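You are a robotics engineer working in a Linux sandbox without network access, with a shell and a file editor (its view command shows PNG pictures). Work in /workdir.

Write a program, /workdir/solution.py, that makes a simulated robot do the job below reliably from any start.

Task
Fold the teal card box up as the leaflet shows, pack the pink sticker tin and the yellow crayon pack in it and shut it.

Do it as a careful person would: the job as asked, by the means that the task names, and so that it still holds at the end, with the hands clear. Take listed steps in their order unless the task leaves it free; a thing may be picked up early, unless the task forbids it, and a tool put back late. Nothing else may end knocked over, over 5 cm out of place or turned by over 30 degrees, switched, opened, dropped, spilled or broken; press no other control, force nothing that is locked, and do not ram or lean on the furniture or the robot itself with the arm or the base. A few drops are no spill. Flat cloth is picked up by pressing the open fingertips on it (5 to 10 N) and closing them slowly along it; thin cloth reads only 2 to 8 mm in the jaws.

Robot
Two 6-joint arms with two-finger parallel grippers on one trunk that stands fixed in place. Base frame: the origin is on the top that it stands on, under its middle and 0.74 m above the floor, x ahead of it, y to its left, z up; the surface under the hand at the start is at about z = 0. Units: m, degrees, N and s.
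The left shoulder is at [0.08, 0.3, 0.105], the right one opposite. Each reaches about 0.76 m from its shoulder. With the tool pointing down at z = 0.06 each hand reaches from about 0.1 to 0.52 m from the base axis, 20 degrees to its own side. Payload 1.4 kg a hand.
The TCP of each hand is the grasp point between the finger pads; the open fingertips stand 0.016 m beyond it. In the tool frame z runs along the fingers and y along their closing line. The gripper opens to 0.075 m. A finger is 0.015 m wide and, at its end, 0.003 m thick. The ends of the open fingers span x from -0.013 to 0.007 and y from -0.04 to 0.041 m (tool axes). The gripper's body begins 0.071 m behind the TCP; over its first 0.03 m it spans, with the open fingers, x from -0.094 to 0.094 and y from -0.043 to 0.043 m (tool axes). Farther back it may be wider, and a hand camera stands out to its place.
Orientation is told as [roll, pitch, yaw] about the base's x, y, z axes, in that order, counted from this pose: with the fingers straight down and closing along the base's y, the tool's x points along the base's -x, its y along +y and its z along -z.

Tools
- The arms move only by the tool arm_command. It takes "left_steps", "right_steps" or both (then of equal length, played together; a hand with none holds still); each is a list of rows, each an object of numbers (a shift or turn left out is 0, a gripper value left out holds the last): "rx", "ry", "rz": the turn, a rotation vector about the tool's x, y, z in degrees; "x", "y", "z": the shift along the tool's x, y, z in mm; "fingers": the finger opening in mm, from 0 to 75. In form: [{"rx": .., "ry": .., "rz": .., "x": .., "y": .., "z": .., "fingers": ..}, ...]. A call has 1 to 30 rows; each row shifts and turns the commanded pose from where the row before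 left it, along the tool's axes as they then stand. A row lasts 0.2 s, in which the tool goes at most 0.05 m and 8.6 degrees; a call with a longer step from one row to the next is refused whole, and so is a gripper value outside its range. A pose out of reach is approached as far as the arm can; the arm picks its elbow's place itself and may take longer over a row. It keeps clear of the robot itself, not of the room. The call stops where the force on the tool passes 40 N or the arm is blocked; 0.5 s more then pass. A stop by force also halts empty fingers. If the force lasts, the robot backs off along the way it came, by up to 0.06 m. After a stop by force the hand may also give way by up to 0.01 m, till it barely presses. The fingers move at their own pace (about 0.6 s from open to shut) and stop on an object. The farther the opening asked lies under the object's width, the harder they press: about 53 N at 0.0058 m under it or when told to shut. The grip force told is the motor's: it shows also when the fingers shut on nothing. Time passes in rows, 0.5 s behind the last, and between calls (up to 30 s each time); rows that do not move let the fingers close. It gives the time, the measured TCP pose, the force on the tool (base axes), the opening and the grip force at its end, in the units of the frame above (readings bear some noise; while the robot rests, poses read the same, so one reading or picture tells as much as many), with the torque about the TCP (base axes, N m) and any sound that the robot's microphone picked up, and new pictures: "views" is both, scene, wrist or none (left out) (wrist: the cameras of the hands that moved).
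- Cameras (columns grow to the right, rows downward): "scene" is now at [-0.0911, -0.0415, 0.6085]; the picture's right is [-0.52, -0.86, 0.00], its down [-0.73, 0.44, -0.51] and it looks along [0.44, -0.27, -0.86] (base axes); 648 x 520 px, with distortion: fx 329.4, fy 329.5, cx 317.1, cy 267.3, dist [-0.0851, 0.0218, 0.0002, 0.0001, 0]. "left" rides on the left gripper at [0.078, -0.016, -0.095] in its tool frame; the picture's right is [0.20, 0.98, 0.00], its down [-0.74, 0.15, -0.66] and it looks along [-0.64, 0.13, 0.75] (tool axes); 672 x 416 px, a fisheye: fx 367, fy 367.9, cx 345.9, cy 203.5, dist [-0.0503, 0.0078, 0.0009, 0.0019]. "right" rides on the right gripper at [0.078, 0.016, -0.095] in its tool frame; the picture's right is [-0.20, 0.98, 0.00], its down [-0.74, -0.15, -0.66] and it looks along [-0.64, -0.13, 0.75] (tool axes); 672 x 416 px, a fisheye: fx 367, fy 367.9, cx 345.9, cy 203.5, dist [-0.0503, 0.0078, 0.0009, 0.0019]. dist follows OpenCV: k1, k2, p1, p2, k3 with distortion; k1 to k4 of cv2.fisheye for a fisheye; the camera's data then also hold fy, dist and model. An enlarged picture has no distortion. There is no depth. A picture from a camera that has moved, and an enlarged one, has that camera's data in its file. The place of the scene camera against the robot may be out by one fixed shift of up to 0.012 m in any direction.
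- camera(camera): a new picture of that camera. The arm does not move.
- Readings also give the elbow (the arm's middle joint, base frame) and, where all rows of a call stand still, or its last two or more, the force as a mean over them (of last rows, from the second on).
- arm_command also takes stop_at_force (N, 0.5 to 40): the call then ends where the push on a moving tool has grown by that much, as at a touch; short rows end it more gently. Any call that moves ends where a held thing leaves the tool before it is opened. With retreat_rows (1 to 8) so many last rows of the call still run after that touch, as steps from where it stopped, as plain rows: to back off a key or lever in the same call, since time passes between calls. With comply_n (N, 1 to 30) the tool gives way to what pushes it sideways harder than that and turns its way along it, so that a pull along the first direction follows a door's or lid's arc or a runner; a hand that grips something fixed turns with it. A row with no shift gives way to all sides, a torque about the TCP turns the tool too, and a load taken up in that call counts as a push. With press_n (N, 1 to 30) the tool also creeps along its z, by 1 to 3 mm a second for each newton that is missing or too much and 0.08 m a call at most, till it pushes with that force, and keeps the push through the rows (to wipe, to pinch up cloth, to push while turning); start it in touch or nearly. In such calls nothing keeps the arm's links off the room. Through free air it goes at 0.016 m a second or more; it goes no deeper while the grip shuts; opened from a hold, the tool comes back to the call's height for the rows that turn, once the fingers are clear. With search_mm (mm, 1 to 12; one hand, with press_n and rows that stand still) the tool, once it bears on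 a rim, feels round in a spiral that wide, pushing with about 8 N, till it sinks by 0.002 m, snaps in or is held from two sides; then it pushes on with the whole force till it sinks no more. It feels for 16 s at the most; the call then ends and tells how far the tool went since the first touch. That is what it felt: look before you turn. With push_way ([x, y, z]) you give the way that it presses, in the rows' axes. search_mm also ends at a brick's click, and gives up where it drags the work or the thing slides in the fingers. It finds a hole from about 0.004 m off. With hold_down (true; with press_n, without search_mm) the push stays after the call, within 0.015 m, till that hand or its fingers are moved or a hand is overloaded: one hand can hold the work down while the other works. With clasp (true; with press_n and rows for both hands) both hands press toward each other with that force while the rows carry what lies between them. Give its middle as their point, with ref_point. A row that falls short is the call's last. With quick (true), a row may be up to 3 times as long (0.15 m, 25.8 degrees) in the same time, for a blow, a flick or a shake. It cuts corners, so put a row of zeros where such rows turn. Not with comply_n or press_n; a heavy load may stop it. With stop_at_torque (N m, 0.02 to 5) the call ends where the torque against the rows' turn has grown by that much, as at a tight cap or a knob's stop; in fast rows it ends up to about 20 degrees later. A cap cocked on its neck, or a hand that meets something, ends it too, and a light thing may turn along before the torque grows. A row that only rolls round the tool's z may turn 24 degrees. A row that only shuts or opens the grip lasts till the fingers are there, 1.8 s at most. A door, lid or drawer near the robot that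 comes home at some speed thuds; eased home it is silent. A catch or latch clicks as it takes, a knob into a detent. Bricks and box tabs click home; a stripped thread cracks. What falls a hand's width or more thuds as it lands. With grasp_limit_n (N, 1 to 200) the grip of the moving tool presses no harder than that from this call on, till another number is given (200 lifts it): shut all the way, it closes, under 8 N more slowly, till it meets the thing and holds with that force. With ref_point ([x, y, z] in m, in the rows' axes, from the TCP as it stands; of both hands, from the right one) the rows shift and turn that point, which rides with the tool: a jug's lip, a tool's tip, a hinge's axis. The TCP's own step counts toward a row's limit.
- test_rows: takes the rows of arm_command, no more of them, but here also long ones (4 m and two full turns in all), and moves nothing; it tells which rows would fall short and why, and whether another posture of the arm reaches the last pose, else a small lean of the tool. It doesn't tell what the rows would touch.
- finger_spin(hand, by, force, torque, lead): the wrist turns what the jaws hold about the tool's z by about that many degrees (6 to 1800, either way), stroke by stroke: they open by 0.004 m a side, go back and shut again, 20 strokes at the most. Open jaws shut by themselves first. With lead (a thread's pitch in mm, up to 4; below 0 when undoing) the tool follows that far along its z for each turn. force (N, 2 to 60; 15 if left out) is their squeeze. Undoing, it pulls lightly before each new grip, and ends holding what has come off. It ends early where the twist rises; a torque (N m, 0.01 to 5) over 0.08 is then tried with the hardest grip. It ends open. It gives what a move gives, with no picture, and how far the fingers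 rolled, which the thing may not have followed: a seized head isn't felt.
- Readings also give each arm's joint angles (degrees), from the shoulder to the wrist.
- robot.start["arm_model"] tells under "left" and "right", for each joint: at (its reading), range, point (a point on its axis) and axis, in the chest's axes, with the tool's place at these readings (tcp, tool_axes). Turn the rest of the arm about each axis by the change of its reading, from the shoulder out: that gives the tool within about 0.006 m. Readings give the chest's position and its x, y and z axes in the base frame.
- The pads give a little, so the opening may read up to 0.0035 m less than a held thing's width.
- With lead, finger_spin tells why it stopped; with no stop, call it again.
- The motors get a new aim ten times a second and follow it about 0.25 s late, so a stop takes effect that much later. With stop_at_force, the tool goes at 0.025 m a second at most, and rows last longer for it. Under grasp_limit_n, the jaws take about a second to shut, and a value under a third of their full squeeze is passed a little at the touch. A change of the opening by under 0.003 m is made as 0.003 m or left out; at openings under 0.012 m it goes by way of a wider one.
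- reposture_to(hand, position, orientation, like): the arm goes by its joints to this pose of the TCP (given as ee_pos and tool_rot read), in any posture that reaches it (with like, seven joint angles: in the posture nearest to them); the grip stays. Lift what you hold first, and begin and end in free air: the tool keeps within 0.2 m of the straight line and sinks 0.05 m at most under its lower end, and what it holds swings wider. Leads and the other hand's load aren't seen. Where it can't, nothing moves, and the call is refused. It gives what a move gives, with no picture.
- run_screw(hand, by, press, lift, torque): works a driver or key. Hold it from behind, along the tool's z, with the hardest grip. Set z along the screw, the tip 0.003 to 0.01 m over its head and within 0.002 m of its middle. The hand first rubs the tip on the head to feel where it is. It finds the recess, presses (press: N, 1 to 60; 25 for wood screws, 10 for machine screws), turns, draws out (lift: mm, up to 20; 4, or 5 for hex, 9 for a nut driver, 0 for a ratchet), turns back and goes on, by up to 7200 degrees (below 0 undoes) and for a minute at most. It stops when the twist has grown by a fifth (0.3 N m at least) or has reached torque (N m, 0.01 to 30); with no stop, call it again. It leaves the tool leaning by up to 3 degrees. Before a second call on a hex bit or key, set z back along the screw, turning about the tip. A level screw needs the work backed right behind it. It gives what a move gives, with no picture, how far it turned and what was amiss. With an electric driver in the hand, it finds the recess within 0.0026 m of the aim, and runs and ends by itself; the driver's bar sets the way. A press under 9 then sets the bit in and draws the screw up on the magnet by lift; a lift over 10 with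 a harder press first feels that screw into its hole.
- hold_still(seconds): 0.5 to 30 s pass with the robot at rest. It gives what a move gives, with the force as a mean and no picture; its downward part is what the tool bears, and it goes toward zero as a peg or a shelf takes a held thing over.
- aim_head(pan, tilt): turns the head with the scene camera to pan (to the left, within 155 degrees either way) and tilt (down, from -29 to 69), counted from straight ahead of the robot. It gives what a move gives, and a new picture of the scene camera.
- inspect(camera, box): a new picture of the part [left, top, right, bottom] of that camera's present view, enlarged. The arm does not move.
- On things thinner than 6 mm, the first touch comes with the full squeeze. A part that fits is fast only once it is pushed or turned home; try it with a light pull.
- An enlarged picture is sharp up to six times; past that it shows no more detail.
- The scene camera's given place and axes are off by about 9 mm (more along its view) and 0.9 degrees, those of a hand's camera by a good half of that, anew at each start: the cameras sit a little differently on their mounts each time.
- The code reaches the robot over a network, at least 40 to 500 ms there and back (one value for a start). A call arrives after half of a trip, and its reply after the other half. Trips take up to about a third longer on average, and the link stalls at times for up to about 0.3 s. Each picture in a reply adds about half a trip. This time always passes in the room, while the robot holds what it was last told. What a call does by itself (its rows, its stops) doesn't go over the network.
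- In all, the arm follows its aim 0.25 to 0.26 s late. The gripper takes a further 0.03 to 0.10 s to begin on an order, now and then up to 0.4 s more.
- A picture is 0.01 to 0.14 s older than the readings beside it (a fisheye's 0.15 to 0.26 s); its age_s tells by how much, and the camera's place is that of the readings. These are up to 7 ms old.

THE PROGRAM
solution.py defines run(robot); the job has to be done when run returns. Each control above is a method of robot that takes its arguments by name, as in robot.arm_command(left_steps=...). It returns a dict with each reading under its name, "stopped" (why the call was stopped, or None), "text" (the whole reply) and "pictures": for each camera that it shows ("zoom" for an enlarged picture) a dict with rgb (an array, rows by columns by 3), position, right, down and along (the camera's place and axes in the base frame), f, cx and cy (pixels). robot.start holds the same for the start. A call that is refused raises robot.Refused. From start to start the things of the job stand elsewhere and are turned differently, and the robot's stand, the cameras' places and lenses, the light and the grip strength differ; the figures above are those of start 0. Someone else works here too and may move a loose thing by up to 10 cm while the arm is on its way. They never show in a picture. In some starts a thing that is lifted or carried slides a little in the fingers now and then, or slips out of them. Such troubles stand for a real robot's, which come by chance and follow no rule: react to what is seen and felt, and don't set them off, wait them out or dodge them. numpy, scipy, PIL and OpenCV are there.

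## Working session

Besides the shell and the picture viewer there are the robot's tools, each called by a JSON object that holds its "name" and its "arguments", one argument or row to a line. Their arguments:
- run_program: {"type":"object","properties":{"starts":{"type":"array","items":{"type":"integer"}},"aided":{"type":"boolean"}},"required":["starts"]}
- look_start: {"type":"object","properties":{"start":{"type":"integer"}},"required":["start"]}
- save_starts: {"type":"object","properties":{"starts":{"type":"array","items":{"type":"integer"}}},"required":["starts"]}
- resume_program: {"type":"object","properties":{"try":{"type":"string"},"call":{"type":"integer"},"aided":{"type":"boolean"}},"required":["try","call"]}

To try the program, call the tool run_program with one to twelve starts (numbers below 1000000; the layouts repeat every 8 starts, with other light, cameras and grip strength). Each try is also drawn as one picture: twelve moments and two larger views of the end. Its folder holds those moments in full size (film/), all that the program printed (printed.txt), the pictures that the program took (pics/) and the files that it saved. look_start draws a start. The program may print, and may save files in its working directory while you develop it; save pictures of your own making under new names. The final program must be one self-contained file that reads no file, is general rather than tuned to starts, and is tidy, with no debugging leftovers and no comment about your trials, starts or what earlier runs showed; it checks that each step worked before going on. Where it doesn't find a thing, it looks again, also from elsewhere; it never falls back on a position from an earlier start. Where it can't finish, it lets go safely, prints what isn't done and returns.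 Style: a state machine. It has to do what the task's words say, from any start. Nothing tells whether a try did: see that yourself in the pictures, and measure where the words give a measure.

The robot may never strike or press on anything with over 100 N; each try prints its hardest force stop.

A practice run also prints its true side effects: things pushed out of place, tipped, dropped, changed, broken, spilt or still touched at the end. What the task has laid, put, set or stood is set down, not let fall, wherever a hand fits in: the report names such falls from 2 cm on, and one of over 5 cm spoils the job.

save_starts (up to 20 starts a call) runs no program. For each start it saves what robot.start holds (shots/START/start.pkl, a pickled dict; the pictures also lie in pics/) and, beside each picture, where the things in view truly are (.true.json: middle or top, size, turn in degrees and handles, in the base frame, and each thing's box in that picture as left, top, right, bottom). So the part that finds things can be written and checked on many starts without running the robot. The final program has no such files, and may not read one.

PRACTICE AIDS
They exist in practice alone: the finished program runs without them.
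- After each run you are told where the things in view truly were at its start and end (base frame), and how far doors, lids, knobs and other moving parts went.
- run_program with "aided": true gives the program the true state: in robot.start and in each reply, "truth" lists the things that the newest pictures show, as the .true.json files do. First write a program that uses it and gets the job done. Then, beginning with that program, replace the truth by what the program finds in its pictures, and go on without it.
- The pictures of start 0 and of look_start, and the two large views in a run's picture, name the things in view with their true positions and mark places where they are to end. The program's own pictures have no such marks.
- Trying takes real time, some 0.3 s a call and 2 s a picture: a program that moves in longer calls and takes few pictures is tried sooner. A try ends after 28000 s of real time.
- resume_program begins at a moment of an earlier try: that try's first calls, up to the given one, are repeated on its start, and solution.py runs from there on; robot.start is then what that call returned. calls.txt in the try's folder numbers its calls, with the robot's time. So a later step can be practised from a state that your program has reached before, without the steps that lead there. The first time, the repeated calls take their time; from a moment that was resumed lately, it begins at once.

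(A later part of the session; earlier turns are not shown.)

View /tmp/m0.png

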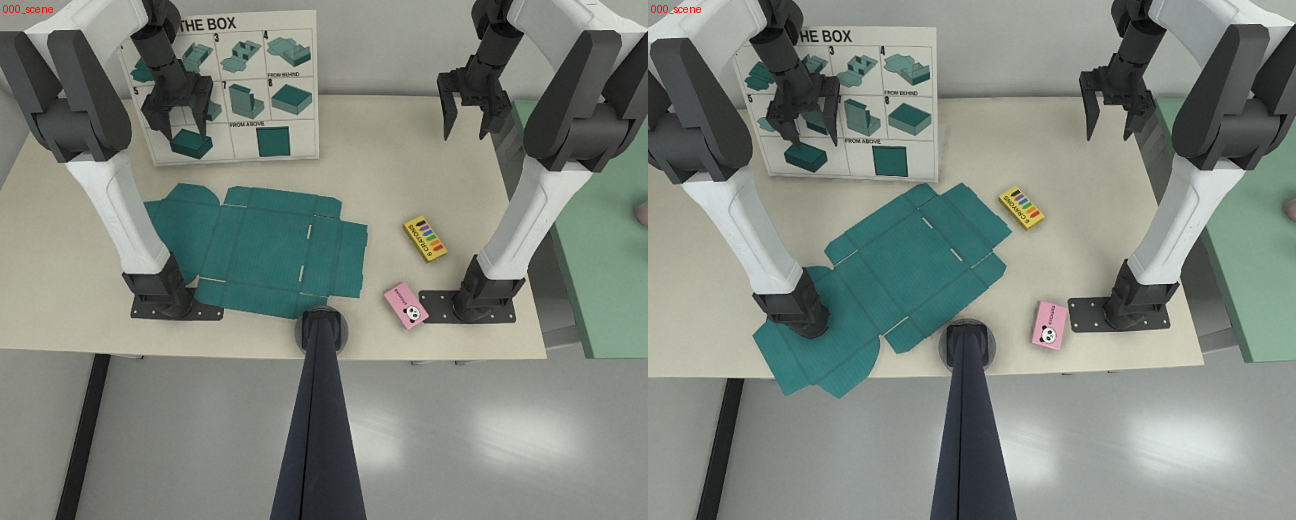

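```bash
cd /workdir; wc -l src/*.py dev/*; cat src/a_geom.py
```

```text
   352 src/a_geom.py
   146 src/b_rig.py
   523 src/c_sight.py
   193 src/d_plan.py
   449 src/e_strokes.py
   338 src/f_job.py
    29 dev/cam.py
    22 dev/e1.py
     6 dev/e10.py
    36 dev/e11.py
    25 dev/e2.py
    23 dev/e3.py
    20 dev/e4.py
    15 dev/e5.py
    24 dev/e6.py
    25 dev/e7.py
     4 dev/e8.py
    17 dev/e9.py
    37 dev/kin.py
    30 dev/kin2.py
    76 dev/lib0.py
    72 dev/lib1.py
    89 dev/lib2.py
     2 dev/m.sh
     2 dev/mk.sh
    15 dev/mont.py
     2 dev/o.sh
    10 dev/off.py
     3 dev/oo.sh
    70 dev/p1.py
    40 dev/p2.py
     2 dev/py.sh
     3 dev/st.sh
    21 dev/t.py
     8 dev/t1.py
    20 dev/t2.py
    74 dev/t3.py
    13 dev/t4.py
    25 dev/t5.py
    11 dev/t6.py
    21 dev/t7.py
   107 dev/truth.py
    43 dev/v.py
    47 dev/vis0.py
  3090 total
import contextlib
import functools
import itertools
import math
import re

import cv2
import numpy as np
from scipy.spatial import ConvexHull, cKDTree
from scipy.spatial.transform import Rotation

HANDS = ("left", "right")
OTHER = {"left": "right", "right": "left"}


# ---------------------------------------------------------------- frames (4 x 4, mm, degrees)

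def shift(x=0.0, y=0.0, z=0.0):
    frame = np.eye(4)
    frame[:3, 3] = x, y, z
    return frame


def spin(axis, angle):
    i, j = {"x": (1, 2), "y": (2, 0), "z": (0, 1)}[axis]
    c, s = math.cos(math.radians(angle)), math.sin(math.radians(angle))
    frame = np.eye(4)
    frame[i, i], frame[i, j], frame[j, i], frame[j, j] = c, -s, s, c
    return frame


def twist(vector):
    """Frame from a rotation vector and a shift."""
    frame = shift(*vector[3:6])
    frame[:3, :3] = cv2.Rodrigues(np.radians(vector[:3]))[0]
    return frame


def untwist(frame):
    return np.r_[Rotation.from_matrix(frame[:3, :3]).as_rotvec(degrees=True), frame[:3, 3]]


def inverse(frame):
    out = np.eye(4)
    out[:3, :3] = frame[:3, :3].T
    out[:3, 3] = -out[:3, :3] @ frame[:3, 3]
    return out


def carry(frame, points):
    return np.asarray(points, float) @ frame[:3, :3].T + frame[:3, 3]


def planar(x, y, yaw):
    return shift(x, y) @ spin("z", yaw)


def unplanar(frame):
    return np.array([frame[0, 3], frame[1, 3], math.degrees(math.atan2(frame[1, 0], frame[0, 0]))])


def between(a, b, step, turn):
    """Poses from a (left out) to b, at most step mm and turn degrees apart."""
    change = untwist(inverse(a) @ b)
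    count = math.ceil(max(np.linalg.norm(change[3:]) / step, np.linalg.norm(change[:3]) / turn, 0.5) - 1e-6)
    return [a @ twist(change * (i + 1) / count) for i in range(count)]


def unit(vector):
    return vector / (np.linalg.norm(vector, axis=-1, keepdims=True) + 1e-12)


def dot(a, b):
    return (a * b).sum(-1)


def cross(a, b):
    return a[..., [1, 2, 0]] * b[..., [2, 0, 1]] - a[..., [2, 0, 1]] * b[..., [1, 2, 0]]


# ---------------------------------------------------------------- the arms

FOOT = {"left": np.array([60.0, 300.0, 0.0]), "right": np.array([60.0, -300.0, 0.0])}
SHOULDER_OUT, SHOULDER_UP = 20.0, 105.0
UPPER_ARM, FOREARM, WRIST_LINK, ELBOW_BEND = 264.0, 252.2, 73.9, math.radians(13.76)
WRIST_IN_TOOL = np.array([-44.1, 0.0, -166.5])
JOINT_RANGE = np.array([[-148, 148], [-88, 118], [29, 175], [-88, 88], [-88, 88], [-118, 118]], float)
UP = np.array([0.0, 0.0, 1.0])
DOWN = np.diag([-1.0, 1.0, -1.0, 1.0])
TIP = 16.0
WIDE = 75.0


def arm_plane(azimuth):
    c, s = np.cos(azimuth), np.sin(azimuth)
    return np.stack([c, s, 0 * c], -1), np.stack([-s, c, 0 * c], -1)


def joints_for(hand, pose):
    """Joint angles for one tool pose or a stack of them."""
    x, z = pose[..., :3, 0], pose[..., :3, 2]
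    wrist = pose[..., :3, 3] + pose[..., :3, :3] @ WRIST_IN_TOOL - FOOT[hand]
    azimuth = np.arctan2(wrist[..., 1], wrist[..., 0])
    out, side = arm_plane(azimuth)
    pitch = np.arctan2(dot(z, out), z[..., 2]) % (2 * np.pi)
    normal = out * np.cos(pitch)[..., None] - UP * np.sin(pitch)[..., None]
    reach = dot(wrist, out) - SHOULDER_OUT - WRIST_LINK * np.sin(pitch)
    height = wrist[..., 2] - SHOULDER_UP - WRIST_LINK * np.cos(pitch)
    elbow = np.arccos(np.clip((reach ** 2 + height ** 2 - UPPER_ARM ** 2 - FOREARM ** 2) / (2 * UPPER_ARM * FOREARM), -1, 1))
    shoulder = np.arctan2(reach, height) - np.arctan2(FOREARM * np.sin(elbow), UPPER_ARM + FOREARM * np.cos(elbow))
    return np.degrees(np.stack([azimuth, shoulder, elbow + ELBOW_BEND, pitch - shoulder - elbow - ELBOW_BEND,
                                np.arcsin(np.clip(dot(z, side), -1, 1)),
                                np.arctan2(dot(x, cross(z, normal)), dot(x, normal))], -1))


def chain(hand, joints):
    """Tool pose, and for upper arm, forearm and wrist link the root, the direction and the inward normal."""
    q = np.radians(joints)[..., None]
    out, side = arm_plane(q[..., 0, 0])
    q2, q3, q4, q5, q6 = (q[..., i, :] for i in range(1, 6))
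    root, links = FOOT[hand] + out * SHOULDER_OUT + UP * SHOULDER_UP, []
    for length, angle in (UPPER_ARM, q2), (FOREARM, q2 + q3 - ELBOW_BEND), (WRIST_LINK, q2 + q3 + q4):
        along, normal = out * np.sin(angle) + UP * np.cos(angle), out * np.cos(angle) - UP * np.sin(angle)
        links.append(np.stack([root, along, normal], -2))
        root = root + length * along
    z = along * np.cos(q5) + side * np.sin(q5)
    x = normal * np.cos(q6) + cross(z, normal) * np.sin(q6)
    pose = np.zeros(z.shape[:-1] + (4, 4))
    pose[..., :3, :3] = np.stack([x, cross(z, x), z], -1)
    pose[..., :3, 3] = root - pose[..., :3, :3] @ WRIST_IN_TOOL
    pose[..., 3, 3] = 1.0
    return pose, links


def pose_at(hand, joints):
    return chain(hand, joints)[0]


def joint_room(joints):
    return np.minimum(joints - JOINT_RANGE[:, 0], JOINT_RANGE[:, 1] - joints).min(-1)


# Balls that cover the robot, the radius last: x, y from the pad, z for a finger; x, y, z for the left hand; along and inward for a link.
FINGER_BALLS = np.array([[0, 2, 11, 5], [-2, 3, 2, 7], [-6, 4, -9, 9], [-18, 5, -14, 8], [-6, 8, -27, 12], [-30, 8, -30, 12],
                         [-8, 13, -48, 15], [-35, 13, -50, 15], [-60, 13, -54, 13]], float)
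HAND_BALLS = np.array([[x, y, -78, 17] for x in (-80, -44, -8) for y in (-30, 0, 30)]
                      + [[-44, 0, -105, 32], [-44, 0, -135, 32], [15, -5, -95, 12], [48, -10, -100, 12], [85, -17, -104, 22]], float)
LINK_BALLS = [np.array([[0, 0, 42], [55, 0, 42], [110, 0, 38], [165, 0, 38], [215, 0, 40], [264, 0, 48]], float),
              np.array([[40, -45, 40], [95, -40, 36], [150, -30, 34], [200, -18, 34], [252, 0, 38]], float),
              np.array([[37, -25, 36], [74, 0, 36], [74, -45, 34]], float)]
FINGER_COUNT = 2 * len(FINGER_BALLS)
HAND_COUNT = FINGER_COUNT + len(HAND_BALLS)
BALL_RADII = np.concatenate([FINGER_BALLS[:, 3], FINGER_BALLS[:, 3], HAND_BALLS[:, 3], *(link[:, 2] for link in LINK_BALLS)])


def hand_balls(poses, gap, camera_side):
    finger = FINGER_BALLS[:, :3] + [0, gap / 2, 0]
    local = np.vstack([finger, finger * [1, -1, 1], HAND_BALLS[:, :3] * np.where(HAND_BALLS[:, :1] > 0, [1, camera_side, 1], 1)])
    return local @ poses[..., :3, :3].swapaxes(-1, -2) + poses[..., None, :3, 3]


def balls(hand, joints, gap):
    """Centres of the balls that cover an arm, for a stack of joint angles."""
    pose, links = chain(hand, joints)
    return np.concatenate([hand_balls(pose, gap, 1 if hand == "left" else -1)]
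                          + [link[:, :1] + cover[:, :2] @ link[:, 1:] for link, cover in zip(links, LINK_BALLS)], 1)


def fingertip(frame, flip, offset=0.0):
    """Tool pose with the fingers along the frame's -z, closing along its y, their middle offset along y from its origin."""
    return frame @ shift(0, offset, TIP) @ spin("z", 0 if flip > 0 else 180) @ DOWN


# ---------------------------------------------------------------- the box

# Each panel has a frame on its crease: x along the crease, y out over the panel, z off its inner face.
# name: (parent, crease middle x, y, direction, outline)
def mirrored(half):
    return half + [(-x, y) for x, y in half[::-1]]


def ear(way):
    return [(way * x, y) for x, y in [(-25.6, 0), (-25.6, 60.4), (17.5, 60.4), (27.7, 40.5), (27.7, 0)]]


def wing(way):
    return [(way * x, y) for x, y in [(-71, 0), (-68.9, 9.5), (-61.9, 19.6), (-50.6, 29.7), (-34.8, 39.8), (-15.4, 49.4),
                                      (49.9, 49.4), (69.4, 0)]]


SIDE = mirrored([(79.5, 0), (79.5, 58.2)])
PANELS = {
    "base": (None, 0, 0, 0, mirrored([(91.5, -81.5), (91.5, 81.5)])),
    "right side": ("base", 91.5, 0, -90, SIDE),
    "left side": ("base", -91.5, 0, 90, SIDE),
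    "right front ear": ("right side", 77.9, 28.7, -90, ear(-1)),
    "right back ear": ("right side", -77.9, 28.7, 90, ear(1)),
    "left front ear": ("left side", -77.9, 28.7, 90, ear(1)),
    "left back ear": ("left side", 77.9, 28.7, -90, ear(-1)),
    "front wall": ("base", 0, -81.4, 180, mirrored([(93.3, 0), (93.3, 58)])),
    "wall top": ("front wall", 0, 58, 0, mirrored([(88.7, 0), (88.7, 6.8)])),
    "inner wall": ("wall top", 0, 6.8, 0, mirrored([(88.8, 0), (86, 56.5), (68, 56.5), (66.4, 59.5), (34.6, 59.5), (32.6, 56.5)])),
    "back wall": ("base", 0, 81.6, 0, mirrored([(92, 0), (92, 58.2)])),
    "lid": ("back wall", 0, 58.2, 0, mirrored([(87.9, 0), (87.9, 153.2)])),
    "right lid wing": ("lid", 87.9, 77, -90, wing(-1)),
    "left lid wing": ("lid", -87.9, 77, 90, wing(1)),
    "lid flap": ("lid", 0, 153.2, 0, mirrored([(82.5, 0), (70.8, 49.6)])),
}
CARD = 3.0
HOME = np.eye(4)
CREASE = {name: shift(x, y) @ spin("z", way) for name, (_, x, y, way, _) in PANELS.items()}
OUTLINE = {name: np.array(panel[4], float) for name, panel in PANELS.items()}
EDGE = {name: outline[:, 1].max() for name, outline in OUTLINE.items()} | {"inner wall": 56.5}


class Box:
    """Where the box lies and how far each crease is folded."""

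    def __init__(self, place, folds=None):
        self.place = place
        self.folds = dict.fromkeys(PANELS, 0.0) | (folds or {})

    def changed(self, place=None, folds=None):
        return Box(self.place if place is None else place, self.folds | (folds or {}))

    def frames(self):
        frames = {None: self.place @ shift(z=CARD / 2)}
        for name, panel in PANELS.items():
            frames[name] = frames[panel[0]] @ CREASE[name] @ spin("x", self.folds[name])
        del frames[None]
        return frames

    def crease(self, name):
        """The panel's frame as it would be with its own crease flat."""
        return self.frames()[name] @ spin("x", -self.folds[name])

    def edge_height(self, name):
        return carry(self.frames()[name], [0, EDGE[name], -CARD / 2])[2]

    def corners(self):
        return {name: carry(frame, np.c_[OUTLINE[name], np.zeros(len(OUTLINE[name]))]) for name, frame in self.frames().items()}

    def blocks(self, skip=()):
        """The panels that stand up from the table, as (frame, half sizes)."""
        out, corners = [], self.corners()
        for name, frame in self.frames().items():
            if name not in skip and corners[name][:, 2].max() > 6:
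                low, high = OUTLINE[name].min(0), OUTLINE[name].max(0)
                out.append((frame @ shift(*(low + high) / 2), np.r_[(high - low) / 2, CARD / 2]))
        return out


# ---------------------------------------------------------------- keeping clear

MAST_ROOM, MAST_LEAN = 42.0, 0.1
FOOT_PLATE = np.array([48.0, 112.0, 48.0])
IS_LINK = np.arange(len(BALL_RADII)) >= HAND_COUNT
GUARDED_RADII = BALL_RADII + np.r_[np.zeros(len(BALL_RADII) - 2), 4, 9]
ARM_ROOM = (GUARDED_RADII[:, None] + GUARDED_RADII + np.where(IS_LINK[:, None] | IS_LINK, 20.0, 6.0)).astype(np.float32)


def arms_apart(mine, theirs):
    """Least distance between each of a stack of one arm's covers and one cover of the other arm."""
    square = dot(mine, mine)[..., None] + dot(theirs, theirs)[:, None] - 2 * mine @ theirs.transpose(0, 2, 1)
    return (np.sqrt(np.maximum(square, 0)) - ARM_ROOM).min((1, 2, 3))


class Room:
    """What an arm keeps clear of: blocks (frame, half sizes), the table, the robot's body and the other arm."""

    def __init__(self, blocks, offsets, other=None):
        self.blocks, self.offsets, self.other = blocks, offsets, other
        self.frames = np.array([inverse(frame)[:3] for frame, _ in blocks]).reshape(-1, 3, 4)
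        self.halves = np.array([half for _, half in blocks]).reshape(-1, 3)

    def including(self, blocks, other=None):
        return Room(self.blocks + blocks, self.offsets, other)

    def distance(self, points):
        if not len(self.frames):
            return np.full(points.shape[:-1], np.inf)
        local = (points @ self.frames[:, :, :3].reshape(-1, 3).T).reshape(*points.shape[:-1], -1, 3) + self.frames[:, :, 3]
        outside = np.abs(local) - self.halves
        return (np.linalg.norm(np.maximum(outside, 0), axis=-1) + np.minimum(outside.max(-1), 0)).min(-1)

    def covers(self, hand, joints, gap):
        """For each row of joint angles, the arm's balls as they lie and as the robot, which guards itself, reads them."""
        joints = np.atleast_2d(joints)
        return np.stack([balls(hand, joints, gap), balls(hand, joints - self.offsets[hand], gap)], 1)

    def joint_room(self, hand, joints):
        return np.minimum(joint_room(joints) + 1, joint_room(joints - self.offsets[hand]))

    def clearance(self, hand, joints, gap, touching=False):
        """Least distance for each row of joint angles; with touching, the fingers may meet the table."""
        covers = self.covers(hand, joints, gap)
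        true, read = covers[:, 0], covers[:, 1]
        height = true[..., 2] + np.where(np.arange(len(BALL_RADII)) < FINGER_COUNT, 100.0 * touching, 0.0)
        mast = np.hypot(read[..., 0] + MAST_LEAN * read[..., 2], read[..., 1]) - MAST_ROOM
        distance = np.minimum(np.minimum(height, mast), self.distance(true))
        grip = read[:, :HAND_COUNT]
        own = np.linalg.norm(grip[:, :, None] - read[:, None, HAND_COUNT:HAND_COUNT + 5], axis=-1).min(-1) - 66
        foot = np.linalg.norm(np.maximum(np.abs(grip - FOOT[hand]) - FOOT_PLATE, 0), axis=-1)
        distance[:, :HAND_COUNT] = np.minimum(distance[:, :HAND_COUNT], np.minimum(own, foot))
        least = np.minimum((distance - BALL_RADII).min(1), 4 * self.joint_room(hand, joints))
        return least if self.other is None else np.minimum(least, arms_apart(covers, self.other))


def joint_line(a, b, step=2.5):
    return np.linspace(a, b, int(np.abs((b - a) * [1.3, 1.3, 1, 0.7, 0.7, 0.5]).max() / step) + 2)


def find_way(room, hand, start, goal, gap, want=14.0):
    """Joint angles that lead from start to goal clear of the room, or None."""
    ends = np.array([start, goal])
    at_ends = np.minimum(room.clearance(hand, ends, gap) - 1.5, want)

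    def free(a, b):
        line = joint_line(a, b)
        away = np.abs(line[:, None] - ends).max(-1)
        return (room.clearance(hand, line, gap) >= np.minimum(want, (at_ends + 0.8 * np.maximum(away - 2, 0)).min(1))).all()

    def shortened(way):
        out, i = [way[0]], 0
        while i < len(way) - 1:
            i = next((j for j in range(len(way) - 1, i + 1, -1) if free(way[i], way[j])), i + 1)
            out.append(way[i])
        return out

    if free(start, goal):
        return [start, goal]
    for rise in (40, 80, 140):
        lifted = np.clip(joints_for(hand, shift(z=rise) @ pose_at(hand, ends)), JOINT_RANGE[:, 0] + 7, JOINT_RANGE[:, 1] - 7)
        way = [start, *lifted, goal]
        if all(free(a, b) for a, b in zip(way, way[1:])):
            return shortened(way)
    chance = np.random.default_rng(0)
    trees = [[[start]], [[goal]]]
    low = np.maximum(ends.min(0) - [35, 45, 45, 60, 50, 40], JOINT_RANGE[:, 0] + 4)
    high = np.minimum(ends.max(0) + [35, 15, 30, 30, 50, 40], JOINT_RANGE[:, 1] - 4)
    for turn in range(1500):
        mine, theirs = trees[turn % 2], trees[1 - turn % 2]
        target = chance.uniform(low, high)
        branch = min(mine, key=lambda way: np.linalg.norm(way[-1] - target))
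        target = branch[-1] + unit(target - branch[-1]) * chance.uniform(8, 45)
        if free(branch[-1], target):
            mine.append(branch + [target])
            nearest = min(theirs, key=lambda way: np.linalg.norm(way[-1] - target))
            if free(target, nearest[-1]):
                way = mine[-1] + nearest[::-1]
                return shortened(way if turn % 2 == 0 else way[::-1])
    return None
```

```bash
cd /workdir; cat src/b_rig.py
```

```text
# ---------------------------------------------------------------- driving the arms

class Hitch(Exception):
    """A step did not go as planned."""


class Stuck(Exception):
    """The job can't be finished."""


ROW_KEYS = ("rx", "ry", "rz", "x", "y", "z")


class Arm:
    """One arm. Poses are true ones: the offsets found for its joints stand between them and the readings."""

    def __init__(self, rig, hand):
        self.rig, self.hand = rig, hand
        self.offsets = rig.offsets[hand]
        self.command = self.reading()
        self.command_known = False

    def other(self):
        return self.rig.arms[OTHER[self.hand]]

    def reading(self):
        reply = self.rig.reply
        pose = shift(*np.array(reply[self.hand + "_ee_pos"]) * 1000)
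        pose[:3, :3] = Rotation.from_euler("xyz", reply[self.hand + "_tool_rot"], degrees=True).as_matrix() @ DOWN[:3, :3]
        return pose

    def joints(self):
        return joints_for(self.hand, self.reading()) + self.offsets

    def pose(self):
        return pose_at(self.hand, self.joints())

    def aim(self):
        return pose_at(self.hand, joints_for(self.hand, self.command) + self.offsets)

    def gap(self):
        return self.rig.reply[self.hand + "_finger_gap"] * 1000

    def force(self):
        return np.array(self.rig.reply[self.hand + "_ft_force"])

    def torque(self):
        return np.array(self.rig.reply[self.hand + "_ft_torque"])

    def play(self, poses, gaps=None, push=-UP, **options):
        """Go through the poses, a row for each. Card that slides out from between the fingers is no reason to stop."""
        gaps = [gaps] * len(poses) if np.ndim(gaps) == 0 else gaps
        ahead = list(zip(pose_at(self.hand, joints_for(self.hand, np.array(poses)) - self.offsets), gaps))
        while ahead:
            steps, last = [], self.command
            for pose, gap in ahead:
                steps += [(step, gap) for step in between(last, pose, 48, 8.4)]
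                last = pose
            rows = [dict(zip(ROW_KEYS, map(float, untwist(inverse(start) @ step))))
                    | ({} if gap is None else {"fingers": float(np.clip(gap, 0, WIDE))})
                    for start, (step, gap) in zip([self.command] + [step for step, _ in steps], steps[:30])]
            if "press_n" in options:
                options["push_way"] = [float(v) for v in push @ self.command[:3, :3]]
            reply = self.rig.ask("arm_command", **{self.hand + "_steps": rows}, **options)
            trouble = reply["stopped"] or next((value for key, value in reply.items() if "out of reach" in key), None)
            if trouble:
                self.command, self.command_known = self.reading(), False
                slid = re.search(r"row (\d+).*left the tool", trouble)
                if not slid:
                    raise Hitch(f"{self.hand} arm: {trouble}")
                P(trouble)
                ahead = steps[int(slid[1]):]
                continue
            self.command, ahead = steps[len(rows) - 1][0].copy(), steps[len(rows):]
            if "press_n" in options:
                self.command[:3, 3] += push * ((self.reading() - self.command)[:3, 3] @ push)
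                self.command_known = False
        return self.rig.reply

    def move(self, poses, gap=None, step=20.0, turn=5.0, **options):
        """Go through the poses along straight lines."""
        starts = [self.aim(), *poses]
        self.play([pose for a, b in zip(starts, poses) for pose in between(a, b, step, turn)], gap, **options)

    def stay(self, rows, gap=None, **options):
        return self.play([self.aim()] * rows, gap, **options)

    def within_reach(self, pose):
        joints = np.clip(joints_for(self.hand, pose) - self.offsets, JOINT_RANGE[:, 0] + 1.5, JOINT_RANGE[:, 1] - 1.5)
        return pose_at(self.hand, joints + self.offsets)

    def rise(self, height, gap=None, step=12.0):
        self.play([self.within_reach(pose) for pose in between(self.aim(), shift(z=height) @ self.aim(), step, 5)], gap)

    def back_off(self, distance):
        """Draw the fingers out along themselves."""
        self.play([self.within_reach(pose) for pose in between(self.aim(), self.aim() @ shift(z=-distance), 15, 5)])

    def resync(self):
        """Pressing moves the commanded pose by an untold amount; in free air, set it anew."""
        if self.command_known:
            return
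        pose = self.reading()
        turn = Rotation.from_matrix(pose[:3, :3] @ DOWN[:3, :3]).as_euler("xyz", degrees=True)
        try:
            self.rig.ask("reposture_to", hand=self.hand, position=[float(v) for v in pose[:3, 3] / 1000],
                         orientation=[float(v) for v in turn], like=self.rig.reply[self.hand + "_joint angles"])
            self.command, self.command_known = pose, True
        except Hitch as hitch:
            P(hitch)
            self.command[2, 3] = pose[2, 3]

    def travel(self, goal, room, gap=None, **options):
        """Go to a pose or to joint angles by a way that is clear."""
        self.resync()
        goal = joints_for(self.hand, goal) if goal.ndim == 2 else goal
        start = joints_for(self.hand, self.aim())
        if np.abs(goal - start).max() < 1.5 and gap is None:
            return
        other = self.other()
        room = room.including([], room.covers(other.hand, other.joints(), other.gap())[0])
        way = find_way(room, self.hand, start, goal, max(self.gap(), gap or 0))
        if way is None:
            raise Hitch(f"no clear way for the {self.hand} arm")
        self.play(pose_at(self.hand, np.vstack([joint_line(a, b, 5.0)[1:] for a, b in zip(way, way[1:])])), gap, **options)


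class Rig:
    """The robot, its newest readings and its two arms."""

    def __init__(self, robot):
        self.robot, self.reply, self.clicks = robot, robot.start, 0
        self.offsets = {hand: np.zeros(6) for hand in HANDS}
        self.arms = {hand: Arm(self, hand) for hand in HANDS}

    def ask(self, control, **arguments):
        try:
            reply = getattr(self.robot, control)(**arguments)
        except self.robot.Refused as refusal:
            raise Hitch(f"{control} refused: {refusal}") from refusal
        if "left_ee_pos" in reply:
            self.reply = reply
        self.clicks += str(reply.get("heard")).count("click")
        return reply
```

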